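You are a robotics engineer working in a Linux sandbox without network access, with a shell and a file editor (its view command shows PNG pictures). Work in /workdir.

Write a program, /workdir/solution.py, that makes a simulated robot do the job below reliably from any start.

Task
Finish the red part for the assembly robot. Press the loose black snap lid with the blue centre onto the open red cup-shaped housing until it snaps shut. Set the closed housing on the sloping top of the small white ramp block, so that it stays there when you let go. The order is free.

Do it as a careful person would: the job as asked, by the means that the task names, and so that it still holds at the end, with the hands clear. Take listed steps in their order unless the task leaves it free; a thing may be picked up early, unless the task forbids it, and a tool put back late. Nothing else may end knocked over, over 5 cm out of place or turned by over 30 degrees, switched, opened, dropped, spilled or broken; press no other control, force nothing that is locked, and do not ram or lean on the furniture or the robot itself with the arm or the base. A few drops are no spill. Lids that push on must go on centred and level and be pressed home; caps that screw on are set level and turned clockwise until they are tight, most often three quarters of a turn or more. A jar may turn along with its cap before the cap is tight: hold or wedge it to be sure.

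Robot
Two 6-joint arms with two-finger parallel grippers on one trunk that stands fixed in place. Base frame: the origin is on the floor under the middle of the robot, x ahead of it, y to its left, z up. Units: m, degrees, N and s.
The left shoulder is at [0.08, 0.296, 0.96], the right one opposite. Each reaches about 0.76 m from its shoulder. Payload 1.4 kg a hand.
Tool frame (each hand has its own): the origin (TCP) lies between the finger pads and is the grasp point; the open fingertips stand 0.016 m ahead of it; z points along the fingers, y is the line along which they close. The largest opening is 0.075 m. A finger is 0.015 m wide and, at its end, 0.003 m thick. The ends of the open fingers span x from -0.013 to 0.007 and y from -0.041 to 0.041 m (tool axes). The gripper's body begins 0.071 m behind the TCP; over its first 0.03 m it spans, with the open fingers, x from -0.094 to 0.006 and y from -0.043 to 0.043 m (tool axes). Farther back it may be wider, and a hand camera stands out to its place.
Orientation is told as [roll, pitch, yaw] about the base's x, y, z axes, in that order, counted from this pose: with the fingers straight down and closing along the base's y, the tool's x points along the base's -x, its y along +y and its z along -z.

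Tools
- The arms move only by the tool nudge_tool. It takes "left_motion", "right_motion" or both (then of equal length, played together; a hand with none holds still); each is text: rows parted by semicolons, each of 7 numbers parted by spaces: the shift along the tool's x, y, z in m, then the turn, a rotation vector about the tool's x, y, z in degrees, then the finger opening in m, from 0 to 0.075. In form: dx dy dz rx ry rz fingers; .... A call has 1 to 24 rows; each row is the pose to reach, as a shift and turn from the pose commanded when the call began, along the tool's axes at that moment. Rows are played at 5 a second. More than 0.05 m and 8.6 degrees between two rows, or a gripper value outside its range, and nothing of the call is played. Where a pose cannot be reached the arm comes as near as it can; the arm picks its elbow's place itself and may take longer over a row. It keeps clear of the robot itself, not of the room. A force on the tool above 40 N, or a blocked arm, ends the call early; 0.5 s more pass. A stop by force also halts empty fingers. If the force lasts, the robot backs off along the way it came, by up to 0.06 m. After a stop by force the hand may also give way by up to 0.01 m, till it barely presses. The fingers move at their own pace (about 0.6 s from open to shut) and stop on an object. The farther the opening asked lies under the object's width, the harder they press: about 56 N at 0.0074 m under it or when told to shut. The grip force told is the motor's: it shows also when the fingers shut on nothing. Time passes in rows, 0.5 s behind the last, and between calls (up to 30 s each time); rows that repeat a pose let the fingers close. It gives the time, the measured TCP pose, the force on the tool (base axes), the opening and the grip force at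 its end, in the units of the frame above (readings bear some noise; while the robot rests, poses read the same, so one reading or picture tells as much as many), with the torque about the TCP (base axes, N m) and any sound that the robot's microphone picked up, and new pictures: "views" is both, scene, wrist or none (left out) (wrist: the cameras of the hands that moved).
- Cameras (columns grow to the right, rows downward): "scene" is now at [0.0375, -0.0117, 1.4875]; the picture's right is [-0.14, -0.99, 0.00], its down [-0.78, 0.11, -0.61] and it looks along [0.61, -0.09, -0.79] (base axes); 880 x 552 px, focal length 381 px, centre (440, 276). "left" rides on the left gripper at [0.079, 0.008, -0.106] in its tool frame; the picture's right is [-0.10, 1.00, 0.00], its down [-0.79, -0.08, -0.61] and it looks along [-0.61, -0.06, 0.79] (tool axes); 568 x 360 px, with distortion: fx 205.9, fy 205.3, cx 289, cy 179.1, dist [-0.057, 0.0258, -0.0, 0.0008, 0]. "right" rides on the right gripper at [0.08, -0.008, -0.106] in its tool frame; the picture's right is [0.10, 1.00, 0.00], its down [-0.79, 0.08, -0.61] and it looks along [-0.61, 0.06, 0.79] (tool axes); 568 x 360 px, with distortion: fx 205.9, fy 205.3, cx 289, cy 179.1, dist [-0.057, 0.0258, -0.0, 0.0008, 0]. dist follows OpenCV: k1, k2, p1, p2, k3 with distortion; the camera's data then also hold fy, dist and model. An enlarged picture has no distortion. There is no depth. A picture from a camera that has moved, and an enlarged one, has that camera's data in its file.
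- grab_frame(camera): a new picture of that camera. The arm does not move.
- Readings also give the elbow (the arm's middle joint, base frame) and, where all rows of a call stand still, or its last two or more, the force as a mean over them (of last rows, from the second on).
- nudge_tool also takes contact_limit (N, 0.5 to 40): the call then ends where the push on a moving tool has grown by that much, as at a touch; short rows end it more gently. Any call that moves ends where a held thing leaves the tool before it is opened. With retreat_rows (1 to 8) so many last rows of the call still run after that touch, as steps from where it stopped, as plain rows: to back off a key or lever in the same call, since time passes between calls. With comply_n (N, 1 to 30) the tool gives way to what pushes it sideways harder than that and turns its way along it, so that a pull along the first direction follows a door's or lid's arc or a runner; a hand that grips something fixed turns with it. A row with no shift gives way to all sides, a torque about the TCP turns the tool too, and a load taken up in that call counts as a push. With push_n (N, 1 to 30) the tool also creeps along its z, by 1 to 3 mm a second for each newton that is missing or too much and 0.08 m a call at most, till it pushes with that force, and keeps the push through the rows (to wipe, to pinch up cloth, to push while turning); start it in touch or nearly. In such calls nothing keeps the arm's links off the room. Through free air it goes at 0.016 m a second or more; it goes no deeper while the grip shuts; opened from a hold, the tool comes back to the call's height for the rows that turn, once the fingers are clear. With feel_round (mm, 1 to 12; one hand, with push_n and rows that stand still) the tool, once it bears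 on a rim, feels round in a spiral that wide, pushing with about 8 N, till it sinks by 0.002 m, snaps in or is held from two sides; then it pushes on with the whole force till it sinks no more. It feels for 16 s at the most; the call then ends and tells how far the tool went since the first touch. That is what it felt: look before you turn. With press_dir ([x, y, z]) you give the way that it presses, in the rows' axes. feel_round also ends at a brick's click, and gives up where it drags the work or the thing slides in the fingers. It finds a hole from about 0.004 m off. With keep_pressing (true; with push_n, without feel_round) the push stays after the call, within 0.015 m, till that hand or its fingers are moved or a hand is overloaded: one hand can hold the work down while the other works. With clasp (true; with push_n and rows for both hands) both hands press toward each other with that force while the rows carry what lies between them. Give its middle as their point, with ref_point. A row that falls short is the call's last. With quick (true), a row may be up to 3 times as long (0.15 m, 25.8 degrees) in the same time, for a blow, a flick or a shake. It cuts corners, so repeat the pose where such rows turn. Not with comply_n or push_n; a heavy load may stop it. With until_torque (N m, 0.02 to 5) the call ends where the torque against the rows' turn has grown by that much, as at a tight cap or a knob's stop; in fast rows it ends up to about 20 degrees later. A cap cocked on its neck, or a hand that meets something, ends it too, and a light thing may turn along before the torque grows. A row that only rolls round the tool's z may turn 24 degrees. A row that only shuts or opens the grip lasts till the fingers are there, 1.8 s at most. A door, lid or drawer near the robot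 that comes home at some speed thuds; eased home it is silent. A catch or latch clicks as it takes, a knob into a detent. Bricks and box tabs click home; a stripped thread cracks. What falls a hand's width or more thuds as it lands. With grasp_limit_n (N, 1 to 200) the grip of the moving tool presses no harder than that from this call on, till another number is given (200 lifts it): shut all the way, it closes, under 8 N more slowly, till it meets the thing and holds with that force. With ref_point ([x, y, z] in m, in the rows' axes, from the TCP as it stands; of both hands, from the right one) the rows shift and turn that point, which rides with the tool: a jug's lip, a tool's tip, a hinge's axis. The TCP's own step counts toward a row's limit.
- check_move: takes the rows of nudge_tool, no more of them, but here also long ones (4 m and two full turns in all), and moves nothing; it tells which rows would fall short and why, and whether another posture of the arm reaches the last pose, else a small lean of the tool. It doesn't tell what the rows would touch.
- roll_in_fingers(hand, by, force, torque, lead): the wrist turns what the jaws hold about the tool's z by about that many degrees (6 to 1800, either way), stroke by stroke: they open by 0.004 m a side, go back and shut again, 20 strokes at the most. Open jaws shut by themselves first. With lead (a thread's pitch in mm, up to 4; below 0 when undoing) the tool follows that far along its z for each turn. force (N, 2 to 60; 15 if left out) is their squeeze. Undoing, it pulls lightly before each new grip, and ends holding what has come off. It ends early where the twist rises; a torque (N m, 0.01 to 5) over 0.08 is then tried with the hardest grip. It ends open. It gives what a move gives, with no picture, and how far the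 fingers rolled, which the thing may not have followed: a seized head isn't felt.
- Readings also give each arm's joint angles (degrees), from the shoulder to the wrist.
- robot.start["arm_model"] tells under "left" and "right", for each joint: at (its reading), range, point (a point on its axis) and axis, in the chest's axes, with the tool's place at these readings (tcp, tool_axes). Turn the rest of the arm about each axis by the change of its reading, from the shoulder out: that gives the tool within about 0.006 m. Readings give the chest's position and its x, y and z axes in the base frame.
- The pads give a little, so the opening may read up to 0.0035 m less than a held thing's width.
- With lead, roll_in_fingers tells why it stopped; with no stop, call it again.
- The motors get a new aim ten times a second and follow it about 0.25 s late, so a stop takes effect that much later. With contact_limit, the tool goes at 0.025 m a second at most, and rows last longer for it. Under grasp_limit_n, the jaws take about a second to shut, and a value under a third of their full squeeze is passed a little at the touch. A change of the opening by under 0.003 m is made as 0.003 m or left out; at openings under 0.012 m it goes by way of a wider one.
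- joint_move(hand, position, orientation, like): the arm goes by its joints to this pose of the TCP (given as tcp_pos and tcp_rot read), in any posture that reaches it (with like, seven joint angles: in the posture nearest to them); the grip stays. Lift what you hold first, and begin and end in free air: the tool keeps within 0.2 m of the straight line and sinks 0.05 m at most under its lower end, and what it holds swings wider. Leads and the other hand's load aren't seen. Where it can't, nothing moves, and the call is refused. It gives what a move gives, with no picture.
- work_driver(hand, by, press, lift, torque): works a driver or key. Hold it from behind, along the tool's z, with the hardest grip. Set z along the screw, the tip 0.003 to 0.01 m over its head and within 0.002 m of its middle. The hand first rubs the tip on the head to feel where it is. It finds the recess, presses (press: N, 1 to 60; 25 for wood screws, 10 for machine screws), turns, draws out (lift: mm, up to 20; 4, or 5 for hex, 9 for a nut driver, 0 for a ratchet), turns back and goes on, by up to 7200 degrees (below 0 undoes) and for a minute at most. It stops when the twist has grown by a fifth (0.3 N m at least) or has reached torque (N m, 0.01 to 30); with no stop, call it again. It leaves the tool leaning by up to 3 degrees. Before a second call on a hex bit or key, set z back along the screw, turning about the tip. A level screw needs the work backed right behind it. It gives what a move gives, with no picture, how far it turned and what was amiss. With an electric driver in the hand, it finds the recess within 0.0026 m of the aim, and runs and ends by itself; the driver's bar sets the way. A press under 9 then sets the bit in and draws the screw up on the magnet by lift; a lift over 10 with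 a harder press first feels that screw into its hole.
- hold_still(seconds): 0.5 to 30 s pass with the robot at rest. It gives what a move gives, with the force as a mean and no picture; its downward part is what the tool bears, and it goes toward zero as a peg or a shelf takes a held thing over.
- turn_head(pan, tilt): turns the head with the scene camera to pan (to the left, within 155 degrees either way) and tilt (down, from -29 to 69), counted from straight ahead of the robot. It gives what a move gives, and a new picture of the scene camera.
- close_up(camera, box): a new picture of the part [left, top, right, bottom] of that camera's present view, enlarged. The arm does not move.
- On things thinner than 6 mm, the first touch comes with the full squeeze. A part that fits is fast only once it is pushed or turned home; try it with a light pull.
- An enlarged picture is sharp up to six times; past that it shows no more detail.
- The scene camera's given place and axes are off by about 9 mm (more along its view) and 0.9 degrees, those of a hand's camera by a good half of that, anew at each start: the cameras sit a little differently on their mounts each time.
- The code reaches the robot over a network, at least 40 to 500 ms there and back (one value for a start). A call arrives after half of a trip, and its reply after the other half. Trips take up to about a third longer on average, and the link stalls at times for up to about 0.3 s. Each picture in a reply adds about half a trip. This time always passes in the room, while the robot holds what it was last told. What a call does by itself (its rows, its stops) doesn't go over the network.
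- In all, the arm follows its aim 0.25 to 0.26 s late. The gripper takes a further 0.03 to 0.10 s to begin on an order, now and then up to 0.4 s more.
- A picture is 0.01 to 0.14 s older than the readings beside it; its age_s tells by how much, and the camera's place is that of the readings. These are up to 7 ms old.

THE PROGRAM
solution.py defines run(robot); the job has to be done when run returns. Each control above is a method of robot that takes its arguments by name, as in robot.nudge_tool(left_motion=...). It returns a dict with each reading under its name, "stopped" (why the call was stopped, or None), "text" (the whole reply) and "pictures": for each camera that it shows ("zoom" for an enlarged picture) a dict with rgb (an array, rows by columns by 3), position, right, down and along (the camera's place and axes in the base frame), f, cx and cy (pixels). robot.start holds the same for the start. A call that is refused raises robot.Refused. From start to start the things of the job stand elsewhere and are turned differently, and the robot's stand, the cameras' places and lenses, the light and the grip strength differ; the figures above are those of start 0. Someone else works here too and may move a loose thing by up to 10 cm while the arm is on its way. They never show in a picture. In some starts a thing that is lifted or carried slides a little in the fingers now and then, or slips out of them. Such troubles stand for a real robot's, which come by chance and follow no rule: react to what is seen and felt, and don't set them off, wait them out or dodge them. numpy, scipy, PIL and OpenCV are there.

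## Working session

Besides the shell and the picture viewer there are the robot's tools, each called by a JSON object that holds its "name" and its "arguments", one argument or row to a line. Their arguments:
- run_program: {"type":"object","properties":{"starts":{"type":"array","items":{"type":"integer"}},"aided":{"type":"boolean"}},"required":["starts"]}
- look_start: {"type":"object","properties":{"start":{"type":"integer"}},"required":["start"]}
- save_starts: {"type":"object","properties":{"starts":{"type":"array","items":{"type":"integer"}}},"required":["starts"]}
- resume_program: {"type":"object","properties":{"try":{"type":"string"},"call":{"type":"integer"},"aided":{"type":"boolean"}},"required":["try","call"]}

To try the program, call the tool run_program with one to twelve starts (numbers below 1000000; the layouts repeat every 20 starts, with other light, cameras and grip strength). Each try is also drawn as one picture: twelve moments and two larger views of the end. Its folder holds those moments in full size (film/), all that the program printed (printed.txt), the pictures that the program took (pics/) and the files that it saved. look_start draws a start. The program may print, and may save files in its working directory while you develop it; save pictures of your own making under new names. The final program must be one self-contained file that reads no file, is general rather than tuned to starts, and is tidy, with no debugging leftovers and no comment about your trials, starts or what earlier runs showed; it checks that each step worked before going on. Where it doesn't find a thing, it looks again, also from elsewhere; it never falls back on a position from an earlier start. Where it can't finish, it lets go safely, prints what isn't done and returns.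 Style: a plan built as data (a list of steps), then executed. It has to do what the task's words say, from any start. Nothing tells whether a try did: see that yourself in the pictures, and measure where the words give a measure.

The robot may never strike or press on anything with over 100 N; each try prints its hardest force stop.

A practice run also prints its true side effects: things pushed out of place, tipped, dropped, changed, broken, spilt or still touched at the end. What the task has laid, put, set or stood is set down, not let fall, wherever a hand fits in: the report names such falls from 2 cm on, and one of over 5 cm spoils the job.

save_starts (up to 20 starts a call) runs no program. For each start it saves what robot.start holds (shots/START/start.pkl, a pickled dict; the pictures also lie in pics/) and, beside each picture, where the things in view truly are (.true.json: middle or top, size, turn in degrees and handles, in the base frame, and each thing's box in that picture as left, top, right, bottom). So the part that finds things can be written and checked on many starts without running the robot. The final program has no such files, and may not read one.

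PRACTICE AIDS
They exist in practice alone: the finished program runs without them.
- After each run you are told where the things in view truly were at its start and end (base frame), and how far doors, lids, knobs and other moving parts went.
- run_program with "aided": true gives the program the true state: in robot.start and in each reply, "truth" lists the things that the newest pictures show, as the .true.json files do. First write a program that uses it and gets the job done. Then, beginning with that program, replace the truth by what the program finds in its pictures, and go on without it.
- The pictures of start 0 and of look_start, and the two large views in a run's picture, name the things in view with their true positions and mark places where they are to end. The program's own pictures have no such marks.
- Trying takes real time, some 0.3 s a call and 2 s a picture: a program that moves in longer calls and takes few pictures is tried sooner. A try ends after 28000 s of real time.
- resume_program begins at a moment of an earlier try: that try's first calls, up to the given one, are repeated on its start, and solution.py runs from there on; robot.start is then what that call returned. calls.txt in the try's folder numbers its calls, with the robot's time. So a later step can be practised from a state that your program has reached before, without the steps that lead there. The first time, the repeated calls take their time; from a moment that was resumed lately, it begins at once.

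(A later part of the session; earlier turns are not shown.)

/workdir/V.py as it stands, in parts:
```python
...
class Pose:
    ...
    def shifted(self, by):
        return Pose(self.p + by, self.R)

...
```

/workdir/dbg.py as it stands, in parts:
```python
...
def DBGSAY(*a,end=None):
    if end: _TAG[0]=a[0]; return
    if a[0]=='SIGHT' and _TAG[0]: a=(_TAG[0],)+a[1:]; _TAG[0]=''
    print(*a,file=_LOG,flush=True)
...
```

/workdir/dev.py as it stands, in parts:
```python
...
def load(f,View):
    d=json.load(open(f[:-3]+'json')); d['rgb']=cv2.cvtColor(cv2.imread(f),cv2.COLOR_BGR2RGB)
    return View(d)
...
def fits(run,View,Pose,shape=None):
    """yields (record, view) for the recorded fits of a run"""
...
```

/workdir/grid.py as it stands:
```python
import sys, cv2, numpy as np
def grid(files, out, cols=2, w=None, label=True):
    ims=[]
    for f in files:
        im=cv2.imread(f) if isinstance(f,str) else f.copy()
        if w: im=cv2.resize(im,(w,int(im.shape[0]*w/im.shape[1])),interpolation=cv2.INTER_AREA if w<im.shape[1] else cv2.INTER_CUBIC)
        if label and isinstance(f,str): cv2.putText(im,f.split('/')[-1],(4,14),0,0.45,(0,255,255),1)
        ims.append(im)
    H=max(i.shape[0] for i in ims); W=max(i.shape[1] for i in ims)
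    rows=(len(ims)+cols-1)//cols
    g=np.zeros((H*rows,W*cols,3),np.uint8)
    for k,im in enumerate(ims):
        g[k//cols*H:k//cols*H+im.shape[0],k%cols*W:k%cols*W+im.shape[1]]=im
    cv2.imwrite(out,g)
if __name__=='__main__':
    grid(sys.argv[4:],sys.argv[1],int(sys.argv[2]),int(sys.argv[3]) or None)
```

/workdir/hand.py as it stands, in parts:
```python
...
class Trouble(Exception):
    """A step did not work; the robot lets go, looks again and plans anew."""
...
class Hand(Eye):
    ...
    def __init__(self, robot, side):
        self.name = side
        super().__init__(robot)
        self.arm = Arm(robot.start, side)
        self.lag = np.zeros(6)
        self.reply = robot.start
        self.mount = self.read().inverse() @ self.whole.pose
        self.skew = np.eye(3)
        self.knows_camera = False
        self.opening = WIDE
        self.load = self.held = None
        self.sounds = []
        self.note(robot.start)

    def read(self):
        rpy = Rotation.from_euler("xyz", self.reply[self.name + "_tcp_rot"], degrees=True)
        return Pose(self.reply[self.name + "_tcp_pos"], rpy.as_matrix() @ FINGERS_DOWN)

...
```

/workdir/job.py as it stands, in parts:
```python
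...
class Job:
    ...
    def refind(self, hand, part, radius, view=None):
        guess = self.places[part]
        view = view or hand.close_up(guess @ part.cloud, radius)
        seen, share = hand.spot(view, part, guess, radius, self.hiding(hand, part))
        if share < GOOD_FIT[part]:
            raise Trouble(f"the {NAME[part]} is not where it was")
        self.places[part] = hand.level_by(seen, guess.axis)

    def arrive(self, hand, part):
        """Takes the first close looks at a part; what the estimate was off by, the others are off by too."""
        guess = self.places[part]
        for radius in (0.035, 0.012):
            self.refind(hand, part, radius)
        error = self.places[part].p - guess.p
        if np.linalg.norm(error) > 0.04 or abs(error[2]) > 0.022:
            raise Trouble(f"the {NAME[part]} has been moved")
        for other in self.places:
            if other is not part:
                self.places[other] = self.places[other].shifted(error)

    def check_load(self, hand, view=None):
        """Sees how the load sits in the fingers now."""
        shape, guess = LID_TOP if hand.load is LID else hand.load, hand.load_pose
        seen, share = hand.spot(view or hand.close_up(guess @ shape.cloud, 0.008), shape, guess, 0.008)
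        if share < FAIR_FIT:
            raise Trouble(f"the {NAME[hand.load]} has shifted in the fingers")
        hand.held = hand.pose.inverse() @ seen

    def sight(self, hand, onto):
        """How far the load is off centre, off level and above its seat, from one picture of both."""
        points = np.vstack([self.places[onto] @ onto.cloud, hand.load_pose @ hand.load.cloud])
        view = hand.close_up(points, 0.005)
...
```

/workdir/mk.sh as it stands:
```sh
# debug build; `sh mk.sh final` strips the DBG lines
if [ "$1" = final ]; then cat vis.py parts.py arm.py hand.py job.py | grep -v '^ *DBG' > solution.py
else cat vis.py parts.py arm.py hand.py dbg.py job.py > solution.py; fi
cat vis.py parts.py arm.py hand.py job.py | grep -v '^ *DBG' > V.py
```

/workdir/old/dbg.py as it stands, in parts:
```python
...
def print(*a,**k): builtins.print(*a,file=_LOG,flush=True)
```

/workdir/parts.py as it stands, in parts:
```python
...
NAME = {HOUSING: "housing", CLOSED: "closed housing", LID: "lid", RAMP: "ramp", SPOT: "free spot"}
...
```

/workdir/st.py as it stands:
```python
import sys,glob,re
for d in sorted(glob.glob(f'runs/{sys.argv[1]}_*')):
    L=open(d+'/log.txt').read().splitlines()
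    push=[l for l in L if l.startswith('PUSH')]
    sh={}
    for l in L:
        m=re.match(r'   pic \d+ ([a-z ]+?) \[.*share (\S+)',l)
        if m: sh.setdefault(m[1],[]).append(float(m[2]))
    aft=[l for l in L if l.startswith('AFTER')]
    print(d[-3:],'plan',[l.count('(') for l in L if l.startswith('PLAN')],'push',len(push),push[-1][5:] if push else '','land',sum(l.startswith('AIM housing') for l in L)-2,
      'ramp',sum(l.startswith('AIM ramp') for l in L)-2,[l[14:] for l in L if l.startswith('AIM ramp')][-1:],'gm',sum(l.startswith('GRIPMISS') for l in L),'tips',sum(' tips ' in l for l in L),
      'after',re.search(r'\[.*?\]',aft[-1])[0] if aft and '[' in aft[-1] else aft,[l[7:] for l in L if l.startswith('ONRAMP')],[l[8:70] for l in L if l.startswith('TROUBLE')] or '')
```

{"name": "run_program", "arguments": {
  "starts": [222,223,224,225,226,227,228,229,230,231,232,234]
}}

```text
start 222: the program ran to its end; ended at 171 s after 139 calls; force stops 0; side effects: none; picture: runs/031_start222/film.png
truly, at the start (base frame, m): flanged housing middle [0.555, 0.004, 0.932], turned -167.0 degrees; steep ramp block middle [0.478, 0.235, 0.938], turned -104.0 degrees; card box middle [0.645, 0.338, 0.95], turned 21.0 degrees; bench scale tare button middle [0.594, -0.514, 0.939], slid to -0.0 (shut 0.0, open 0.002); snap lid middle [0.5, -0.064, 0.925], turned 0.0 degrees
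truly, at the end (base frame, m): flanged housing middle [0.464, 0.229, 0.951], turned -158.0 degrees; steep ramp block middle [0.478, 0.235, 0.938], turned -104.0 degrees; snap lid middle [0.463, 0.224, 0.964], turned 38.0 degrees; bench scale tare button middle [0.594, -0.514, 0.939], slid to -0.0 (shut 0.0, open 0.002); card box middle [0.645, 0.338, 0.95], turned 21.0 degrees; workpiece middle [0.499, 0.81, 0.933], turned 50.0 degrees; fixture board middle [0.669, 0.574, 0.923], turned 0.0 degrees; bench scale middle [0.68, -0.459, 0.929], turned -90.0 degrees; small plastic case middle [0.407, 0.668, 0.662], turned 0.0 degrees
truly, parts that move: bench scale tare button slides from 0 (shut) to 2 (open) mm: -0 at the start, -0 to -0 on the way, -0 at the end; feed belt key slides from 0 (shut) to 3 (open) mm: -0 at the start, -0 to -0 on the way, -0 at the end
Done: the lid is snapped shut and the closed housing stands on the ramp.

start 223: the program ran to its end; ended at 136 s after 119 calls; force stops 0; side effects: none; picture: runs/031_start223/film.png
truly, at the start (base frame, m): flanged housing middle [0.463, -0.079, 0.932], turned 124.0 degrees; steep ramp block middle [0.491, 0.164, 0.938], turned 13.0 degrees; card box middle [0.645, 0.338, 0.95], turned 21.0 degrees; bench scale tare button middle [0.594, -0.603, 0.939], slid to -0.0 (shut 0.0, open 0.002); snap lid middle [0.5, -0.153, 0.925], turned 0.0 degrees
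truly, at the end (base frame, m): flanged housing middle [0.502, 0.159, 0.951], turned 149.0 degrees; steep ramp block middle [0.491, 0.164, 0.938], turned 13.0 degrees; bench scale tare button middle [0.594, -0.603, 0.939], slid to -0.0 (shut 0.0, open 0.002); snap lid middle [0.508, 0.16, 0.964], turned 38.0 degrees; card box middle [0.645, 0.338, 0.95], turned 21.0 degrees; workpiece middle [0.499, 0.81, 0.933], turned 50.0 degrees
truly, parts that move: bench scale tare button slides from 0 (shut) to 2 (open) mm: -0 at the start, -0 to -0 on the way, -0 at the end; feed belt key slides from 0 (shut) to 3 (open) mm: -0 at the start, -0 to -0 on the way, -0 at the end; place key slides from 0 (shut) to 3 (open) mm: -0 at the start, -0 to -0 on the way, -0 at the end
Done: the lid is snapped shut and the closed housing stands on the ramp.

start 224: the program ran to its end; ended at 219 s after 152 calls; force stops 0; side effects: none; picture: runs/031_start224/film.png
truly, at the start (base frame, m): flanged housing middle [0.476, -0.007, 0.932], turned -179.0 degrees; steep ramp block middle [0.489, 0.139, 0.938], turned -36.0 degrees; card box middle [0.645, 0.338, 0.95], turned 21.0 degrees; bench scale tare button middle [0.594, -0.624, 0.939], slid to -0.0 (shut 0.0, open 0.002); snap lid middle [0.5, -0.174, 0.925], turned 0.0 degrees
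truly, at the end (base frame, m): flanged housing middle [0.494, 0.129, 0.951], turned -135.0 degrees; steep ramp block middle [0.489, 0.139, 0.938], turned -36.0 degrees; bench scale tare button middle [0.594, -0.624, 0.939], slid to -0.0 (shut 0.0, open 0.002); snap lid middle [0.498, 0.125, 0.964], turned 53.0 degrees; card box middle [0.645, 0.338, 0.95], turned 21.0 degrees; blue kit tray middle [0.665, -0.369, 0.926], turned 0.0 degrees; workpiece middle [0.665, -0.344, 0.936], turned 120.0 degrees
truly, parts that move: bench scale tare button slides from 0 (shut) to 2 (open) mm: -0 at the start, -0 to -0 on the way, -0 at the end; feed belt key slides from 0 (shut) to 3 (open) mm: -0 at the start, -0 to -0 on the way, -0 at the end; place key slides from 0 (shut) to 3 (open) mm: -0 at the start, -0 to -0 on the way, -0 at the end; index key slides from 0 (shut) to 3 (open) mm: -0 at the start, -0 to -0 on the way, -0 at the end
A step failed: the housing is not where it was.
Done: the lid is snapped shut and the closed housing stands on the ramp.

start 225: the program ran to its end; ended at 272 s after 147 calls; force stops 0; side effects: none; picture: runs/031_start225/film.png
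truly, at the start (base frame, m): flanged housing middle [0.423, 0.08, 0.932], turned 84.0 degrees; steep ramp block middle [0.49, 0.076, 0.938], turned -93.0 degrees; bench scale tare button middle [0.594, -0.518, 0.939], slid to -0.0 (shut 0.0, open 0.002); card box middle [0.645, 0.438, 0.95], turned 21.0 degrees; snap lid middle [0.5, -0.068, 0.925], turned 0.0 degrees
truly, at the end (base frame, m): flanged housing middle [0.485, 0.067, 0.951], turned 59.0 degrees; steep ramp block middle [0.49, 0.076, 0.938], turned -93.0 degrees; bench scale tare button middle [0.594, -0.518, 0.939], slid to -0.0 (shut 0.0, open 0.002); card box middle [0.645, 0.438, 0.95], turned 21.0 degrees; gauge probe middle [0.655, -0.625, 1.092], slid to -0.0 (shut 0.0, open 0.05); bench scale middle [0.68, -0.463, 0.929], turned -90.0 degrees
truly, parts that move: bench scale tare button slides from 0 (shut) to 2 (open) mm: -0 at the start, -0 to -0 on the way, -0 at the end; gauge probe slides from 0 (shut) to 50 (open) mm: -0 at the start, -0 to -0 on the way, -0 at the end; feed belt key slides from 0 (shut) to 3 (open) mm: -0 at the start, -0 to -0 on the way, -0 at the end; place key slides from 0 (shut) to 3 (open) mm: -0 at the start, -0 to -0 on the way, -0 at the end
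Done: the lid is snapped shut and the closed housing stands on the ramp.

start 226: the program ran to its end; ended at 220 s after 155 calls; force stops 0; side effects: none; picture: runs/031_start226/film.png
truly, at the start (base frame, m): flanged housing middle [0.487, 0.049, 0.932], turned 87.0 degrees; steep ramp block middle [0.47, 0.128, 0.938], turned -97.0 degrees; snap lid middle [0.55, -0.082, 0.925], turned 0.0 degrees; card box middle [0.695, 0.288, 0.95], turned 21.0 degrees; workpiece middle [0.715, -0.252, 0.936], turned 120.0 degrees; blue kit tray middle [0.715, -0.277, 0.926], turned 0.0 degrees
truly, at the end (base frame, m): flanged housing middle [0.465, 0.119, 0.951], turned 102.0 degrees; steep ramp block middle [0.47, 0.128, 0.938], turned -97.0 degrees; bench scale tare button middle [0.644, -0.532, 0.939], slid to -0.0 (shut 0.0, open 0.002); snap lid middle [0.464, 0.114, 0.964], turned 19.0 degrees; workpiece middle [0.549, 0.76, 0.933], turned 50.0 degrees
truly, parts that move: bench scale tare button slides from 0 (shut) to 2 (open) mm: -0 at the start, -0 to -0 on the way, -0 at the end
A step failed: the housing is not where it was.
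Done: the lid is snapped shut and the closed housing stands on the ramp.

start 227: the program ran to its end; ended at 196 s after 135 calls; force stops 0; side effects: none; picture: runs/031_start227/film.png
truly, at the start (base frame, m): flanged housing middle [0.483, -0.061, 0.932], turned 68.0 degrees; steep ramp block middle [0.518, 0.089, 0.938], turned 138.0 degrees; card box middle [0.645, 0.238, 0.95], turned 21.0 degrees; bench scale tare button middle [0.594, -0.61, 0.939], slid to -0.0 (shut 0.0, open 0.002); snap lid middle [0.5, -0.16, 0.925], turned 0.0 degrees; fixture board middle [0.669, 0.474, 0.923], turned 0.0 degrees
truly, at the end (base frame, m): flanged housing middle [0.514, 0.099, 0.951], turned 80.0 degrees; steep ramp block middle [0.518, 0.089, 0.938], turned 138.0 degrees; workpiece middle [0.499, 0.71, 0.933], turned 50.0 degrees; workpiece middle [0.473, 0.746, 0.933], turned 0.0 degrees; bench scale tare button middle [0.594, -0.61, 0.939], slid to -0.0 (shut 0.0, open 0.002); small plastic case middle [0.407, 0.568, 0.662], turned 0.0 degrees; fixture board middle [0.669, 0.474, 0.923], turned 0.0 degrees; blue kit tray middle [0.665, -0.355, 0.926], turned 0.0 degrees; workpiece middle [0.665, -0.33, 0.936], turned 120.0 degrees
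truly, parts that move: bench scale tare button slides from 0 (shut) to 2 (open) mm: -0 at the start, -0 to -0 on the way, -0 at the end
Done: the lid is snapped shut and the closed housing stands on the ramp.

start 228: the program ran to its end; ended at 222 s after 148 calls; force stops 0; side effects: none; picture: runs/031_start228/film.png
truly, at the start (base frame, m): flanged housing middle [0.531, -0.01, 0.932], turned -26.0 degrees; steep ramp block middle [0.452, 0.053, 0.938], turned -6.0 degrees; card box middle [0.645, 0.338, 0.95], turned 21.0 degrees; snap lid middle [0.5, -0.183, 0.925], turned 0.0 degrees; bench scale tare button middle [0.594, -0.633, 0.939], slid to -0.0 (shut 0.0, open 0.002); blue kit tray middle [0.665, -0.378, 0.926], turned 0.0 degrees
truly, at the end (base frame, m): flanged housing middle [0.462, 0.046, 0.951], turned -15.0 degrees; steep ramp block middle [0.453, 0.053, 0.938], turned -6.0 degrees; bench scale tare button middle [0.594, -0.633, 0.939], slid to -0.0 (shut 0.0, open 0.002); card box middle [0.645, 0.338, 0.95], turned 21.0 degrees; blue kit tray middle [0.665, -0.378, 0.926], turned 0.0 degrees; workpiece middle [0.665, -0.353, 0.936], turned 120.0 degrees; workpiece middle [0.499, 0.81, 0.933], turned 50.0 degrees; fixture board middle [0.669, 0.574, 0.923], turned 0.0 degrees
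truly, parts that move: bench scale tare button slides from 0 (shut) to 2 (open) mm: -0 at the start, -0 to -0 on the way, -0 at the end; feed belt key slides from 0 (shut) to 3 (open) mm: -0 at the start, -0 to -0 on the way, -0 at the end; place key slides from 0 (shut) to 3 (open) mm: -0 at the start, -0 to -0 on the way, -0 at the end
Done: the lid is snapped shut and the closed housing stands on the ramp.

start 229: the program ran to its end; ended at 205 s after 129 calls; force stops 0; side effects: none; picture: runs/031_start229/film.png
truly, at the start (base frame, m): flanged housing middle [0.497, -0.052, 0.932], turned 106.0 degrees; steep ramp block middle [0.485, 0.156, 0.938], turned 56.0 degrees; card box middle [0.645, 0.338, 0.95], turned 21.0 degrees; bench scale tare button middle [0.594, -0.575, 0.939], slid to -0.0 (shut 0.0, open 0.002); snap lid middle [0.5, -0.125, 0.925], turned 0.0 degrees
truly, at the end (base frame, m): flanged housing middle [0.494, 0.161, 0.951], turned 128.0 degrees; steep ramp block middle [0.485, 0.156, 0.938], turned 56.0 degrees; bench scale tare button middle [0.594, -0.575, 0.939], slid to -0.0 (shut 0.0, open 0.002); snap lid middle [0.497, 0.166, 0.964], turned 28.0 degrees; card box middle [0.645, 0.338, 0.95], turned 21.0 degrees; workpiece middle [0.499, 0.81, 0.933], turned 50.0 degrees; bench scale middle [0.68, -0.52, 0.929], turned -90.0 degrees
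truly, parts that move: bench scale tare button slides from 0 (shut) to 2 (open) mm: -0 at the start, -0 to -0 on the way, -0 at the end; feed belt key slides from 0 (shut) to 3 (open) mm: -0 at the start, -0 to -0 on the way, -0 at the end
Done: the lid is snapped shut and the closed housing stands on the ramp.

start 230: the program ran to its end; ended at 134 s after 131 calls; force stops 0; side effects: none; picture: runs/031_start230/film.png
truly, at the start (base frame, m): flanged housing middle [0.49, -0.06, 0.932], turned -90.0 degrees; steep ramp block middle [0.497, 0.088, 0.938], turned -134.0 degrees; card box middle [0.645, 0.338, 0.95], turned 21.0 degrees; snap lid middle [0.5, -0.171, 0.925], turned 0.0 degrees; bench scale tare button middle [0.594, -0.621, 0.939], slid to -0.0 (shut 0.0, open 0.002)
truly, at the end (base frame, m): flanged housing middle [0.483, 0.088, 0.951], turned -78.0 degrees; steep ramp block middle [0.497, 0.088, 0.938], turned -134.0 degrees; bench scale tare button middle [0.594, -0.621, 0.939], slid to -0.0 (shut 0.0, open 0.002); card box middle [0.645, 0.338, 0.95], turned 21.0 degrees; blue kit tray middle [0.665, -0.366, 0.926], turned 0.0 degrees; workpiece middle [0.665, -0.341, 0.936], turned 120.0 degrees; snap lid middle [0.479, 0.084, 0.964], turned 22.0 degrees; workpiece middle [0.499, 0.81, 0.933], turned 50.0 degrees; fixture board middle [0.669, 0.574, 0.923], turned 0.0 degrees; bench scale middle [0.68, -0.566, 0.929], turned -90.0 degrees
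truly, parts that move: bench scale tare button slides from 0 (shut) to 2 (open) mm: -0 at the start, -0 to -0 on the way, -0 at the end; feed belt key slides from 0 (shut) to 3 (open) mm: -0 at the start, -0 to -0 on the way, -0 at the end; place key slides from 0 (shut) to 3 (open) mm: -0 at the start, -0 to -0 on the way, -0 at the end; index key slides from 0 (shut) to 3 (open) mm: -0 at the start, -0 to -0 on the way, -0 at the end
Done: the lid is snapped shut and the closed housing stands on the ramp.

start 231: the program ran to its end; ended at 318 s after 209 calls; force stops 0; side effects: none; picture: runs/031_start231/film.png
truly, at the start (base frame, m): flanged housing middle [0.476, 0.08, 0.932], turned 39.0 degrees; steep ramp block middle [0.515, 0.195, 0.938], turned 92.0 degrees; card box middle [0.645, 0.238, 0.95], turned 21.0 degrees; fixture board middle [0.669, 0.474, 0.923], turned 0.0 degrees; snap lid middle [0.5, -0.129, 0.925], turned 0.0 degrees
truly, at the end (base frame, m): flanged housing middle [0.403, 0.018, 0.932], turned 42.0 degrees; steep ramp block middle [0.515, 0.195, 0.938], turned 92.0 degrees; workpiece middle [0.499, 0.71, 0.933], turned 50.0 degrees; workpiece middle [0.473, 0.746, 0.933], turned 0.0 degrees; bench scale tare button middle [0.594, -0.579, 0.939], slid to -0.0 (shut 0.0, open 0.002); small plastic case middle [0.407, 0.568, 0.662], turned 0.0 degrees; fixture board middle [0.669, 0.474, 0.923], turned 0.0 degrees; blue kit tray middle [0.665, -0.324, 0.926], turned 0.0 degrees; bench scale middle [0.68, -0.524, 0.929], turned -90.0 degrees
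truly, parts that move: bench scale tare button slides from 0 (shut) to 2 (open) mm: -0 at the start, -0 to -0 on the way, -0 at the end
A step failed: the closed housing has been moved.
A step failed: the closed housing has been moved.
A step failed: the closed housing has been moved.
A step failed: the closed housing has been moved.
A step failed: the closed housing has been moved.
A step failed: the closed housing has been moved.
A step failed: the closed housing has been moved.
A step failed: the closed housing has been moved.
A step failed: the closed housing has been moved.
A step failed: the closed housing has been moved.
Not done: the closed housing is not seen to stand on the ramp.

start 232: the program ran to its end; ended at 190 s after 154 calls; force stops 0; side effects: none; picture: runs/031_start232/film.png
truly, at the start (base frame, m): flanged housing middle [0.539, 0.066, 0.932], turned -66.0 degrees; steep ramp block middle [0.429, 0.203, 0.938], turned -93.0 degrees; card box middle [0.645, 0.288, 0.95], turned 21.0 degrees; bench scale tare button middle [0.594, -0.553, 0.939], slid to -0.0 (shut 0.0, open 0.002); fixture board middle [0.669, 0.524, 0.923], turned 0.0 degrees
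truly, at the end (base frame, m): flanged housing middle [0.422, 0.193, 0.951], turned -56.0 degrees; steep ramp block middle [0.429, 0.202, 0.938], turned -93.0 degrees; snap lid middle [0.421, 0.188, 0.964], turned 38.0 degrees; bench scale tare button middle [0.594, -0.553, 0.939], slid to -0.0 (shut 0.0, open 0.002); workpiece middle [0.499, 0.76, 0.933], turned 50.0 degrees; workpiece middle [0.473, 0.796, 0.933], turned 0.0 degrees; small plastic case middle [0.407, 0.618, 0.662], turned 0.0 degrees; fixture board middle [0.669, 0.524, 0.923], turned 0.0 degrees; bench scale middle [0.68, -0.498, 0.929], turned -90.0 degrees; card box middle [0.645, 0.288, 0.95], turned 21.0 degrees
truly, parts that move: bench scale tare button slides from 0 (shut) to 2 (open) mm: -0 at the start, -0 to -0 on the way, -0 at the end
Done: the lid is snapped shut and the closed housing stands on the ramp.

start 234: the program ran to its end; ended at 112 s after 108 calls; force stops 0; side effects: none; picture: runs/031_start234/film.png
truly, at the start (base frame, m): flanged housing middle [0.534, 0.161, 0.932], turned -86.0 degrees; steep ramp block middle [0.438, 0.165, 0.938], turned 2.0 degrees; card box middle [0.645, 0.388, 0.95], turned 21.0 degrees; snap lid middle [0.5, 0.013, 0.925], turned 0.0 degrees; bench scale tare button middle [0.594, -0.437, 0.939], slid to -0.0 (shut 0.0, open 0.002)
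truly, at the end (base frame, m): flanged housing middle [0.448, 0.159, 0.951], turned -93.0 degrees; steep ramp block middle [0.438, 0.165, 0.938], turned 2.0 degrees; snap lid middle [0.454, 0.159, 0.964], turned 11.0 degrees; bench scale tare button middle [0.594, -0.437, 0.939], slid to -0.0 (shut 0.0, open 0.002); card box middle [0.645, 0.388, 0.95], turned 21.0 degrees
truly, parts that move: bench scale tare button slides from 0 (shut) to 2 (open) mm: -0 at the start, -0 to -0 on the way, -0 at the end
Done: the lid is snapped shut and the closed housing stands on the ramp.
```

```bash
cd /workdir && python3 st.py 031
```

```text
222 plan [3] push 1 22.0 True land 2 ramp 1 ['0.0'] gm 5 tips 4 after [ 0.39  0.   -0.18] ['[ 1.8 -8.7  1.9]'] 
223 plan [2] push 3 16.0 True land 2 ramp 1 ['7.9'] gm 4 tips 4 after [ 0.14 -0.03 -0.13] ['[-1.5 -3.   0.7]'] 
224 plan [3, 3] push 1 22.0 True land 1 ramp 1 ['4.0'] gm 7 tips 5 after [ 0.16 -0.02  0.02] ['[ 1.6 -0.8 -0.3]'] ['the housing is not where it was']
225 plan [2] push 5 16.0 True land 3 ramp 1 ['3.8'] gm 7 tips 4 after [ 0.43 -0.08 -0.16] ['[ 1.2 -2.   0.9]'] 
226 plan [3, 2] push 5 18.0 True land 4 ramp 1 ['0.0'] gm 5 tips 6 after [ 0.08 -0.02  0.07] ['[-0.6 -1.4  0.2]'] ['the housing is not where it was']
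227 plan [2] push 4 22.0 True land 3 ramp 2 ['0.0'] gm 5 tips 5 after [ 0.41 -0.04 -0.43] ['[ 1.1 -3.4 -0.8]'] 
228 plan [3] push 2 22.0 True land 1 ramp 1 ['7.9'] gm 7 tips 4 after [ 0.28 -0.02 -0.12] ['[ 0.8  1.7 -0.4]'] 
229 plan [2] push 2 16.0 True land 5 ramp 1 ['0.0'] gm 10 tips 4 after [-0.01 -0.01  0.07] ['[0.5 0.9 0.7]'] 
230 plan [2] push 3 18.0 True land 4 ramp 1 ['0.0'] gm 10 tips 4 after [ 0.11 -0.03  0.02] ['[ 0.7 -6.   0.6]'] 
231 plan [3, 1, 1, 1, 1, 1, 1, 1, 1, 1] push 2 18.0 True land 2 ramp -2 [] gm 7 tips 5 after [ 0.29  0.01 -0.19] [] ['the closed housing has been moved', 'the closed housing has been moved', 'the closed housing has been moved', 'the closed housing has been moved', 'the closed housing has been moved', 'the closed housing has been moved', 'the closed housing has been moved', 'the closed housing has been moved', 'the closed housing has been moved', 'the closed housing has been moved']
232 plan [3] push 3 16.0 True land 1 ramp 1 ['0.0'] gm 10 tips 4 after [ 0.38  0.   -0.21] ['[ 1.6 -3.6  1.1]'] 
234 plan [2] push 1 16.0 True land 1 ramp 2 ['0.0'] gm 5 tips 2 after [ 0.03  0.02 -0.02] ['[-0.2  0.8  2.8]'] 
```

```bash
cd /workdir; grep -E "^(PLAN|STEP|TROUBLE|REVIEW)|   pic" runs/031_start231/log.txt | awk '/STEP review left/ && !a {a=1} {print}' | grep -n "" | sed -n '1,22p' | cut -c1-120; echo ...; grep -E "^(PLAN|STEP|TROUBLE|REVIEW)|   pic|   l t" runs/031_start231/log.txt | grep -B22 -m1 -A10 TROUBLE | cut -c1-150
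```

```text
1:   pic 1 ramp [0.5103 0.1776 0.9078] lean [-0.4  0.5] share 0.97
2:   pic 2 ramp [ 0.584  -0.3568  0.9072] lean [0.8 0.4] share 0.25
3:   pic 3 housing [0.4676 0.0629 0.9116] lean [-0.4  1. ] share 0.99
4:   pic 4 lid [ 0.489  -0.1459  0.9127] lean [-0.4  0.3] share 0.98
5:PLAN [('r', 'housing', 'free spot'), ('r', 'lid', 'housing'), ('l', 'closed housing', 'ramp')]
6:STEP pick right housing free spot
7:   pic 5 tips [ 0.9 -0.5 -8.5] [-0.4 -0.  -0.3] share 0
8:   pic 6 tips [ 0.8 -0.5 -8.4] [-0.4 -0.  -0.3] share 0
9:   pic 7 housing [0.4754 0.0967 0.931 ] lean [-2.8  4.4] share 0.79
10:   pic 8 housing [0.4816 0.1008 0.9339] lean [ 6.4 -5.2] share 0.99
11:   pic 9 housing [0.4729 0.0932 0.9284] lean [0.3 0.1] share 0.99
12:   pic 10 housing [0.4733 0.093  0.9274] lean [-0.  -0.1] share 0.95
13:   pic 11 housing [0.4738 0.0925 0.9275] lean [-0.   0.1] share 0.91
14:   pic 12 housing [0.4748 0.0919 0.9288] lean [ 0.1 -0.1] share 0.91
15:   pic 13 housing [0.4745 0.0917 0.9282] lean [-0.1  0. ] share 0.95
16:   pic 14 housing [0.474  0.0931 0.9318] lean [1.  0.2] share 0.85
17:STEP set_down right housing free spot
18:   pic 15 housing [0.4752 0.0941 0.9438] lean [ 3.6 -2.6] share 0.83
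19:   pic 16 housing [0.3943 0.0295 0.9521] lean [ 0.6 -0.4] share 0.89
20:   pic 17 housing [0.399  0.031  0.9264] lean [-1.   1.1] share 0.86
21:   pic 18 housing [0.4004 0.0319 0.9275] lean [-0.1 -0.1] share 0.99
22:STEP review right housing free spot
...
   pic 44 housing [0.4016 0.0322 0.9255] lean [-0.1 -0.1] share 0.99
   pic 45 lid top [0.4007 0.0323 0.9482] lean [-0.2  0.6] share 0.8
   pic 46 housing [0.4001 0.0317 0.9263] lean [-1.   1.3] share 0.97
   pic 47 closed housing [0.4028 0.0327 0.927 ] lean [ 1.7 -1.8] share 1.0
STEP review right lid housing
   pic 48 ramp [0.5102 0.1776 0.9078] lean [-0.4  0.5] share 0.97
   pic 49 ramp [ 0.6135 -0.3237  0.9427] lean [-0.8 -0.7] share 0.26
   pic 50 ramp [0.5102 0.1776 0.9078] lean [-0.3  0.5] share 0.96
   pic 51 closed housing [0.3939 0.0024 0.913 ] lean [-0.4  0.5] share 0.98
REVIEW ramp [-11. -29.  -6.]
REVIEW closed housing [-11. -28.  -6.]
STEP pick left closed housing ramp
   l t159.6 at [ 389.3  328.6 1034.5] q [-5.1 17.6 70.8 84.1 89.6 -0.4] lag [ 0.2  -0.3   0.65 -0.97  0.3   0.12] F [-3.4, 0.2, -2.1] w 0.0749 0.0 
   pic 52 tips [ 18.    7.4 -22.9] [-0.3 -0.  -0.2] share 0
   l t161.3 at [ 394.3  240.2 1036. ] q [10.1 19.9 67.4 85.2 89.9 -0.1] lag [ 0.04 -0.11  0.66 -0.41  0.35  0.39] F [-0.9, 0.1, -0.1] w 0.0749 0.0 
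   pic 53 tips [ 8.6  0.8 -5.2] [ 0.3 -0.   0.2] share 0
   l t162.8 at [ 389.3  166.  1035.4] q [22.  19.1 68.5 80.5 89.6 -0.6] lag [ 0.14 -0.56  0.18 -0.37  0.3   0.5 ] F [2.3, -1.0, 1.3] w 0.0749 0.1 
   pic 54 tips [ 8.5  0.8 -5.1] [ 0.1 -0.   0.1] share 0
   l t164.8 at [ 384.1    5.9 1002.8] q [42.2 21.9 74.5 56.8 90.1  0.8] lag [ 0.03  0.93 -1.75  0.58  0.21 -0.5 ] F [-0.9, 1.9, -0.4] w 0.0749 0.0 
   l t165.6 at [ 389.6    3.5 1012.7] q [42.  22.2 72.2 57.4 90.  -0.3] lag [-0.07  0.82 -0.81  0.85 -0.28 -0.13] F [-2.4, 1.8, -2.7] w 0.0749 0.0 
   pic 55 closed housing [0.4068 0.0403 0.9062] lean [3.1 5.9] share 0.98
   pic 56 closed housing [0.4177 0.0347 0.9068] lean [ 0.  -0.1] share 0.98
TROUBLE the closed housing has been moved
   l t170.2 at [ 244.5  453.6 1036.3] q [-41.8  -1.2  92.2  83.5  86.9  -0.6] lag [ 0.6   0.64 -0.79  0.5   1.21  0.3 ] F [-2.6, -3.7, -4.7] w 0.0749 
   l t171.1 at [ 251.2  460.8 1034.5] q [-40.9   1.3  90.1  83.5  88.5  -0.6] lag [ 0.16 -0.23  0.14  0.    0.44  0.55] F [-0.8, 0.4, -0.5] w 0.0749 0
   pic 57 ramp [0.5102 0.1776 0.9078] lean [-0.4  0.5] share 0.97
   pic 58 ramp [ 0.5865 -0.3397  0.9512] lean [1.3 0.5] share 0.31
   pic 59 closed housing [0.3939 0.0024 0.9129] lean [-0.4  0.5] share 0.98
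PLAN [('l', 'closed housing', 'ramp')]
STEP pick left closed housing ramp
   l t181.5 at [ 388.9    2.3 1013.5] q [41.4 29.5 59.7 68.7 88.3  0.8] lag [ 0.17  1.01 -0.98  0.3  -0.27 -0.21] F [-3.8, 3.6, -2.4] w 0.0749 0.1 
   pic 60 closed housing [0.4152 0.0337 0.9095] lean [-0.1  0.2] share 0.97
   pic 61 closed housing [0.4155 0.0341 0.9098] lean [0. 0.] share 0.98
```

```bash
cd /workdir && python3 - <<'E'
import glob,pickle,numpy as np
E=[]
for f in sorted(glob.glob('runs/0[2-3]*/fits.pkl')):
    fh=open(f,'rb'); F=[]
    while True:
        try: F.append(pickle.load(fh))
        except Exception: break
    for a,b in zip(F,F[1:]):
        if a['radius']==0.035 and a['share']>.6 and b['radius']==0.012:
            E.append((f.split('/')[1],a['shape'],(b['pose'][0]-a['guess'][0])*1000,a['share'],b['share']))
n=np.array([np.linalg.norm(e[2]) for e in E]); print(len(E),np.percentile(n,(50,75,90,95,99)).round(0)); print('z',np.percentile([abs(e[2][2]) for e in E],(50,90,99,100)).round(0))
seen=set()
for e in sorted(E,key=lambda e:-np.linalg.norm(e[2])):
    if e[0] not in seen and np.linalg.norm(e[2])>29: seen.add(e[0]); print(e[0],e[1],e[2].round(0),round(np.linalg.norm(e[2])),round(e[3],2),round(e[4],2))
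E
```

```text
286 [11. 18. 25. 32. 42.]
z [ 3.  9. 15. 15.]
030_start196 housing [56. 12.  0.] 57 0.93 0.93
031_start231 housing [20. 39. 14.] 46 0.79 0.99
030_start195 closed housing [ 32.  18. -12.] 38 0.99 0.99
025_start141 closed housing [-19. -27.   7.] 34 1.0 1.0
025_start157 closed housing [-20.  25.  -4.] 32 1.0 1.0
031_start224 housing [-21. -23.  -4.] 31 0.88 0.88
```

```bash
cd /workdir && python3 - <<'E'
s=open('job.py').read()
old=s[s.index('    def arrive('):s.index('    def check_load(')]
new='''    def arrive(self, hand, part):
        """Takes the first close looks at a part. What the estimate was off by, the others are off by too.

        A large error means that the part has been moved, unless it is the same as before the last survey:
        then it lies in the cameras.
        """
        guess = self.places[part]
        try:
            self.refind(hand, part, 0.035)
        except Trouble:
            self.refind(hand, part, 0.07)
        self.refind(hand, part, 0.012)
        error = self.places[part].p - guess.p
        DBGSAY("ARRIVE", NAME[part], (error * 1000).round(0))
        large = np.linalg.norm(error) > 0.04 or abs(error[2]) > 0.022
        if large and all(np.linalg.norm(error - earlier) > 0.015 for earlier in hand.large_errors):
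            hand.large_errors.append(error)
            raise Trouble(f"the {NAME[part]} seems to have been moved")
        for other in self.places:
            if other is not part:
                self.places[other] = self.places[other].shifted(error)

'''
s=s.replace(old,new); open('job.py','w').write(s)
h=open('hand.py').read()
h=h.replace('''        self.knows_camera = False
''','''        self.knows_camera = False
        self.large_errors = []
''',1); open('hand.py','w').write(h)
E
python3 - <<'E'
import glob,pickle,numpy as np,collections
S=collections.defaultdict(dict)
for f in sorted(glob.glob('runs/02[59]*/fits.pkl')+glob.glob('runs/03*/fits.pkl')):
    fh=open(f,'rb')
    while True:
        try: a=pickle.load(fh)
        except Exception: break
        head=a['cam'][0][2]>1.3
        S[(a['shape'],'head' if head else 'hand')].setdefault(f.split('/')[1],[]).append(a['share'])
for k,v in S.items():
    if k[1]=='head':
        m=sorted((max(x),n) for n,x in v.items()); print(k,'best per run, lowest:',[(round(a,2),n[-3:]) for a,n in m[:5]])
    else:
        m=sorted((np.median(x),n) for n,x in v.items()); al=np.concatenate(list(v.values()))
        print(k,'median per run, lowest:',[(round(a,2),n[-3:]) for a,n in m[:4]],'pct',np.percentile(al,(0.5,1,3,10)).round(2))
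E
```

```text
('ramp', 'head') best per run, lowest: [(np.float64(0.72), '225'), (np.float64(0.74), '198'), (np.float64(0.74), '158'), (np.float64(0.75), '159'), (np.float64(0.76), '221')]
('housing', 'head') best per run, lowest: [(np.float64(0.88), '142'), (np.float64(0.88), '194'), (np.float64(0.9), '207'), (np.float64(0.91), '199'), (np.float64(0.92), '192')]
('lid', 'head') best per run, lowest: [(np.float64(0.96), '194'), (np.float64(0.97), '219'), (np.float64(0.98), '142'), (np.float64(0.98), '159'), (np.float64(0.98), '228')]
('housing', 'hand') median per run, lowest: [(np.float64(0.89), '159'), (np.float64(0.9), '209'), (np.float64(0.91), '148'), (np.float64(0.91), '224')] pct [0.52 0.79 0.84 0.9 ]
('lid', 'hand') median per run, lowest: [(np.float64(0.89), '253'), (np.float64(0.89), '234'), (np.float64(0.9), '227'), (np.float64(0.9), '194')] pct [0.83 0.84 0.85 0.87]
('lid top', 'hand') median per run, lowest: [(np.float64(0.85), '203'), (np.float64(0.87), '141'), (np.float64(0.87), '200'), (np.float64(0.88), '231')] pct [0.8  0.81 0.83 0.85]
('closed housing', 'hand') median per run, lowest: [(np.float64(0.69), '195'), (np.float64(0.75), '204'), (np.float64(0.76), '115'), (np.float64(0.77), '200')] pct [0.63 0.65 0.72 0.81]
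('closed housing', 'head') best per run, lowest: [(np.float64(0.94), '142'), (np.float64(0.96), '140'), (np.float64(0.96), '200'), (np.float64(0.97), '209'), (np.float64(0.97), '152')]
('ramp', 'hand') median per run, lowest: [(np.float64(0.65), '215'), (np.float64(0.7), '219'), (np.float64(0.7), '227'), (np.float64(0.7), '209')] pct [0.51 0.53 0.65 0.7 ]
```

```bash
cd /workdir && python3 - <<'E'
import glob,pickle,numpy as np
R=[];H=[]
for f in sorted(glob.glob('runs/02[05-9]*/fits.pkl')+glob.glob('runs/019*/fits.pkl')+glob.glob('runs/03*/fits.pkl')):
    fh=open(f,'rb')
    while True:
        try: a=pickle.load(fh)
        except Exception: break
        head=a['cam'][0][2]>1.3
        if a['shape']=='ramp' and not head and a['share']<0.66: R.append((round(float(a['share']),2),f.split('/')[1],a['n'],a['radius']))
        if a['shape']=='ramp' and head and np.linalg.norm(a['pose'][0][:2]-(0.5,0.15))>0.25: H.append(a['share'])
        if a['shape']!='ramp' and not head and a['share']<0.62: R.append((round(float(a['share']),2),a['shape'],f.split('/')[1],a['n'],a['radius']))
for r in sorted(R,key=lambda r:r[0]): print(r)
print('false ramp candidates from the head',len(H),np.percentile(H,(50,90,99,100)).round(2))
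E
```

```text
(0.0, 'housing', '025_start152', 8, 0.015)
(0.0, 'housing', '031_start224', 10, 0.015)
(0.01, 'housing', '020_start135', 7, 0.015)
(0.02, 'housing', '019_start109', 13, 0.035)
(0.1, 'closed housing', '027_start167', 160, 0.03)
(0.14, 'housing', '027_start173', 9, 0.015)
(0.15, 'closed housing', '027_start167', 131, 0.03)
(0.15, 'closed housing', '027_start167', 158, 0.03)
(0.15, 'closed housing', '027_start167', 170, 0.03)
(0.15, 'closed housing', '027_start167', 196, 0.03)
(0.16, 'closed housing', '027_start167', 140, 0.03)
(0.16, 'closed housing', '027_start167', 149, 0.03)
(0.16, 'closed housing', '027_start167', 168, 0.03)
(0.17, 'closed housing', '027_start167', 187, 0.03)
(0.19, 'closed housing', '027_start167', 141, 0.03)
(0.19, 'closed housing', '027_start167', 178, 0.03)
(0.2, 'closed housing', '027_start167', 132, 0.03)
(0.24, 'closed housing', '027_start167', 150, 0.03)
(0.25, 'closed housing', '027_start167', 159, 0.03)
(0.25, 'closed housing', '027_start167', 197, 0.03)
(0.26, 'closed housing', '027_start167', 151, 0.03)
(0.26, 'closed housing', '027_start167', 169, 0.03)
(0.26, 'closed housing', '027_start167', 179, 0.03)
(0.26, 'closed housing', '027_start167', 198, 0.03)
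(0.27, 'closed housing', '027_start167', 180, 0.03)
(0.27, 'closed housing', '027_start167', 188, 0.03)
(0.28, '020_start135', 62, 0.008)
(0.28, 'closed housing', '027_start167', 133, 0.03)
(0.28, 'closed housing', '027_start167', 161, 0.03)
(0.28, 'closed housing', '027_start167', 189, 0.03)
(0.29, 'closed housing', '027_start167', 142, 0.03)
(0.29, 'closed housing', '027_start167', 171, 0.03)
(0.3, 'housing', '027_start174', 71, 0.008)
(0.33, 'housing', '025_start140', 16, 0.035)
(0.33, 'housing', '026_start144', 134, 0.008)
(0.33, '029_start204', 8, 0.035)
(0.45, 'housing', '031_start226', 7, 0.035)
(0.47, 'housing', '030_start193', 7, 0.035)
(0.51, '029_start215', 7, 0.035)
(0.51, '030_start196', 89, 0.012)
(0.54, '030_start196', 88, 0.035)
(0.55, '020_start135', 60, 0.035)
(0.56, '030_start233', 94, 0.012)
(0.56, '030_start253', 92, 0.012)
(0.57, 'housing', '026_start144', 139, 0.035)
(0.57, 'housing', '026_start144', 144, 0.035)
(0.58, 'housing', '026_start144', 149, 0.035)
(0.58, 'housing', '026_start144', 154, 0.035)
(0.58, 'housing', '026_start144', 174, 0.035)
(0.59, 'housing', '026_start144', 164, 0.035)
(0.6, 'housing', '026_start144', 159, 0.035)
(0.6, 'housing', '026_start144', 169, 0.035)
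(0.6, 'closed housing', '029_start204', 93, 0.008)
(0.63, '020_start127', 119, 0.008)
(0.64, '029_start209', 51, 0.035)
(0.65, '027_start164', 80, 0.008)
(0.65, '027_start173', 106, 0.035)
(0.65, '031_start222', 61, 0.012)
(0.65, '031_start227', 64, 0.008)
(0.66, '020_start127', 127, 0.008)
(0.66, '029_start204', 88, 0.012)
false ramp candidates from the head 349 [0.33 0.39 0.43 0.45]
```

```bash
cd /workdir && python3 grid.py view/a.png 3 480 runs/030_start196/dbg_088.jpg runs/030_start196/dbg_089.jpg runs/030_start233/dbg_094.jpg runs/030_start253/dbg_092.jpg runs/031_start226/dbg_007.jpg runs/030_start193/dbg_007.jpg runs/029_start215/dbg_007.jpg runs/029_start204/dbg_093.jpg runs/031_start231/dbg_007.jpg
```

```text
(no output)
```

View /workdir/view/a.png

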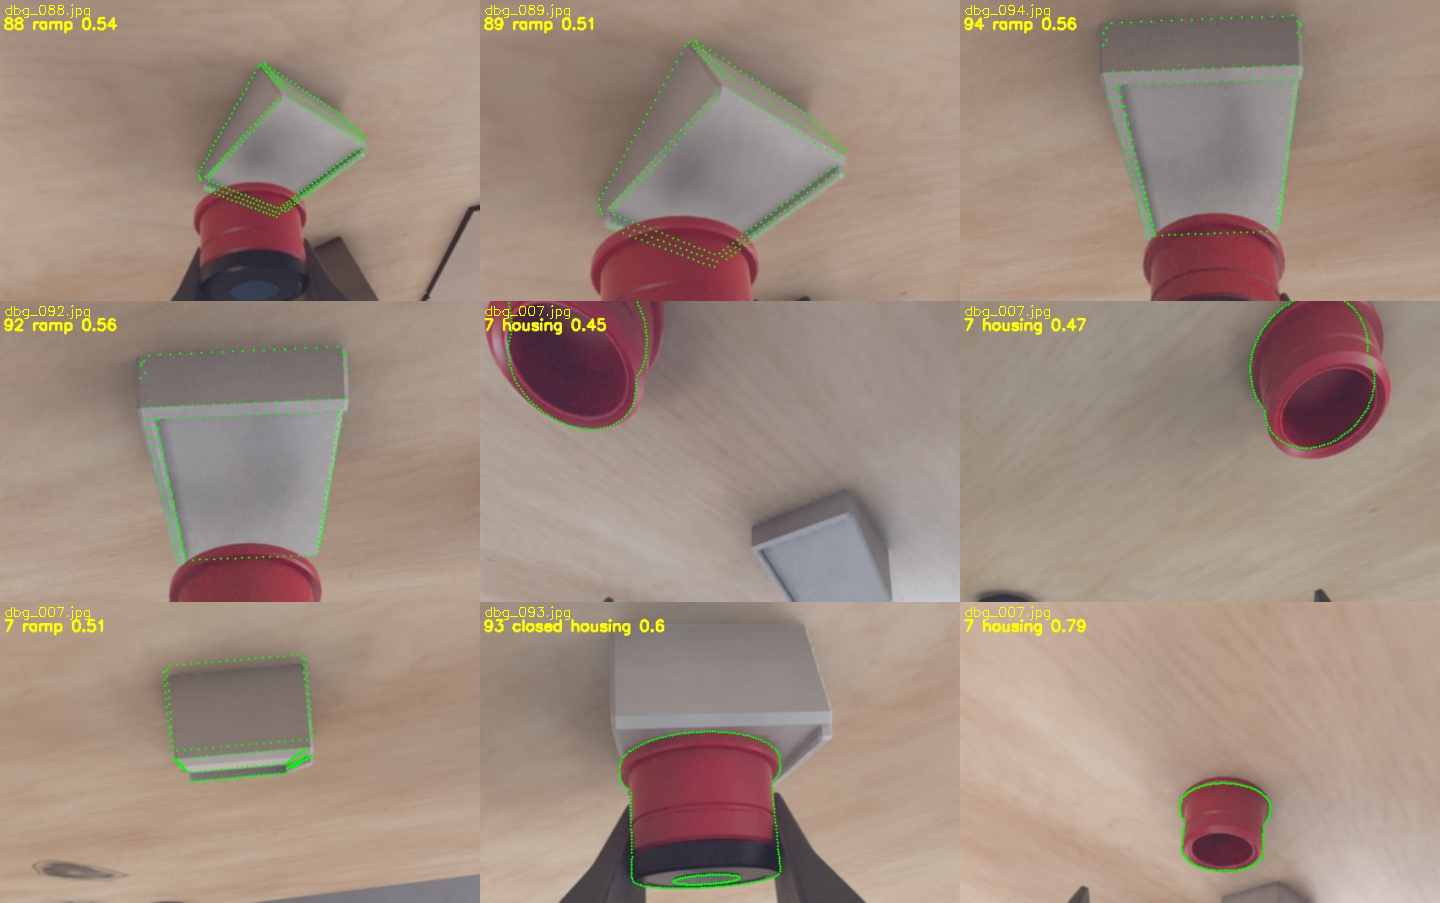

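```bash
cd /workdir && sh mk.sh && cat dev.py; for s in 196 233 253; do grep -E "pic.* ramp" runs/030_start$s/log.txt | tail -14 | awk '{print $2":"$NF}' | tr '\n' ' '; echo; done
```

```text
import json, cv2, numpy as np, glob
from grid import grid
np.set_printoptions(precision=4,suppress=True,linewidth=200)
def load(f,View):
    d=json.load(open(f[:-3]+'json')); d['rgb']=cv2.cvtColor(cv2.imread(f),cv2.COLOR_BGR2RGB)
    return View(d)
def draw(view,items,crop=None,up=1,gamma=0.7):
    im=cv2.cvtColor((255*(view.rgb/255)**gamma).astype(np.uint8),cv2.COLOR_RGB2BGR)
    im=cv2.resize(im,None,fx=up,fy=up,interpolation=cv2.INTER_CUBIC)
    allp=[]
    for shape,pose in items:
        for f,pts,n in shape.edges(view,pose):
            uv=(view.project(pose@pts)+0.5)*up-0.5; allp.append(uv)
            for u,v in uv:
                if abs(u)<1e4 and abs(v)<1e4: cv2.circle(im,(int(round(u)),int(round(v))),1,(0,255,0),-1)
    if crop:
        a=np.vstack(allp); c=((a.min(0)+a.max(0))/2).astype(int)
        im=cv2.getRectSubPix(im,crop,(float(c[0]),float(c[1])))
    return im
def fits(run,View,Pose,shape=None):
    """yields (record, view) for the recorded fits of a run"""
    import pickle
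    idx={int(cv2.imread(f).astype(np.int64).sum()):f for f in glob.glob(run+'/pics/*zoom.png')}
    fh=open(run+'/fits.pkl','rb')
    while True:
        try: r=pickle.load(fh)
        except EOFError: return
        if (shape is None or r['shape'] in shape) and r['call'] in idx:
            v=load(idx[r['call']],View); v.pose=Pose(*r['cam']); r['guess']=Pose(*r['guess']); r['pose']=Pose(*r['pose'])
            yield r,v
78:0.87 pick:ramp 88:0.54 89:0.51 91:0.81 93:0.85 95:0.82 97:0.81 99:0.84 101:0.81 103:0.87 105:0.83 107:0.28 108:0.64 
35:0.33 83:0.74 84:0.27 pick:ramp 93:0.69 94:0.56 96:0.77 98:0.78 100:0.81 102:0.8 104:0.75 106:0.76 108:0.65 109:0.3 
1:0.85 2:0.29 39:0.86 40:0.33 80:0.88 81:0.31 pick:ramp 91:0.72 92:0.56 94:0.74 96:0.77 98:0.75 100:0.71 101:0.31 
```

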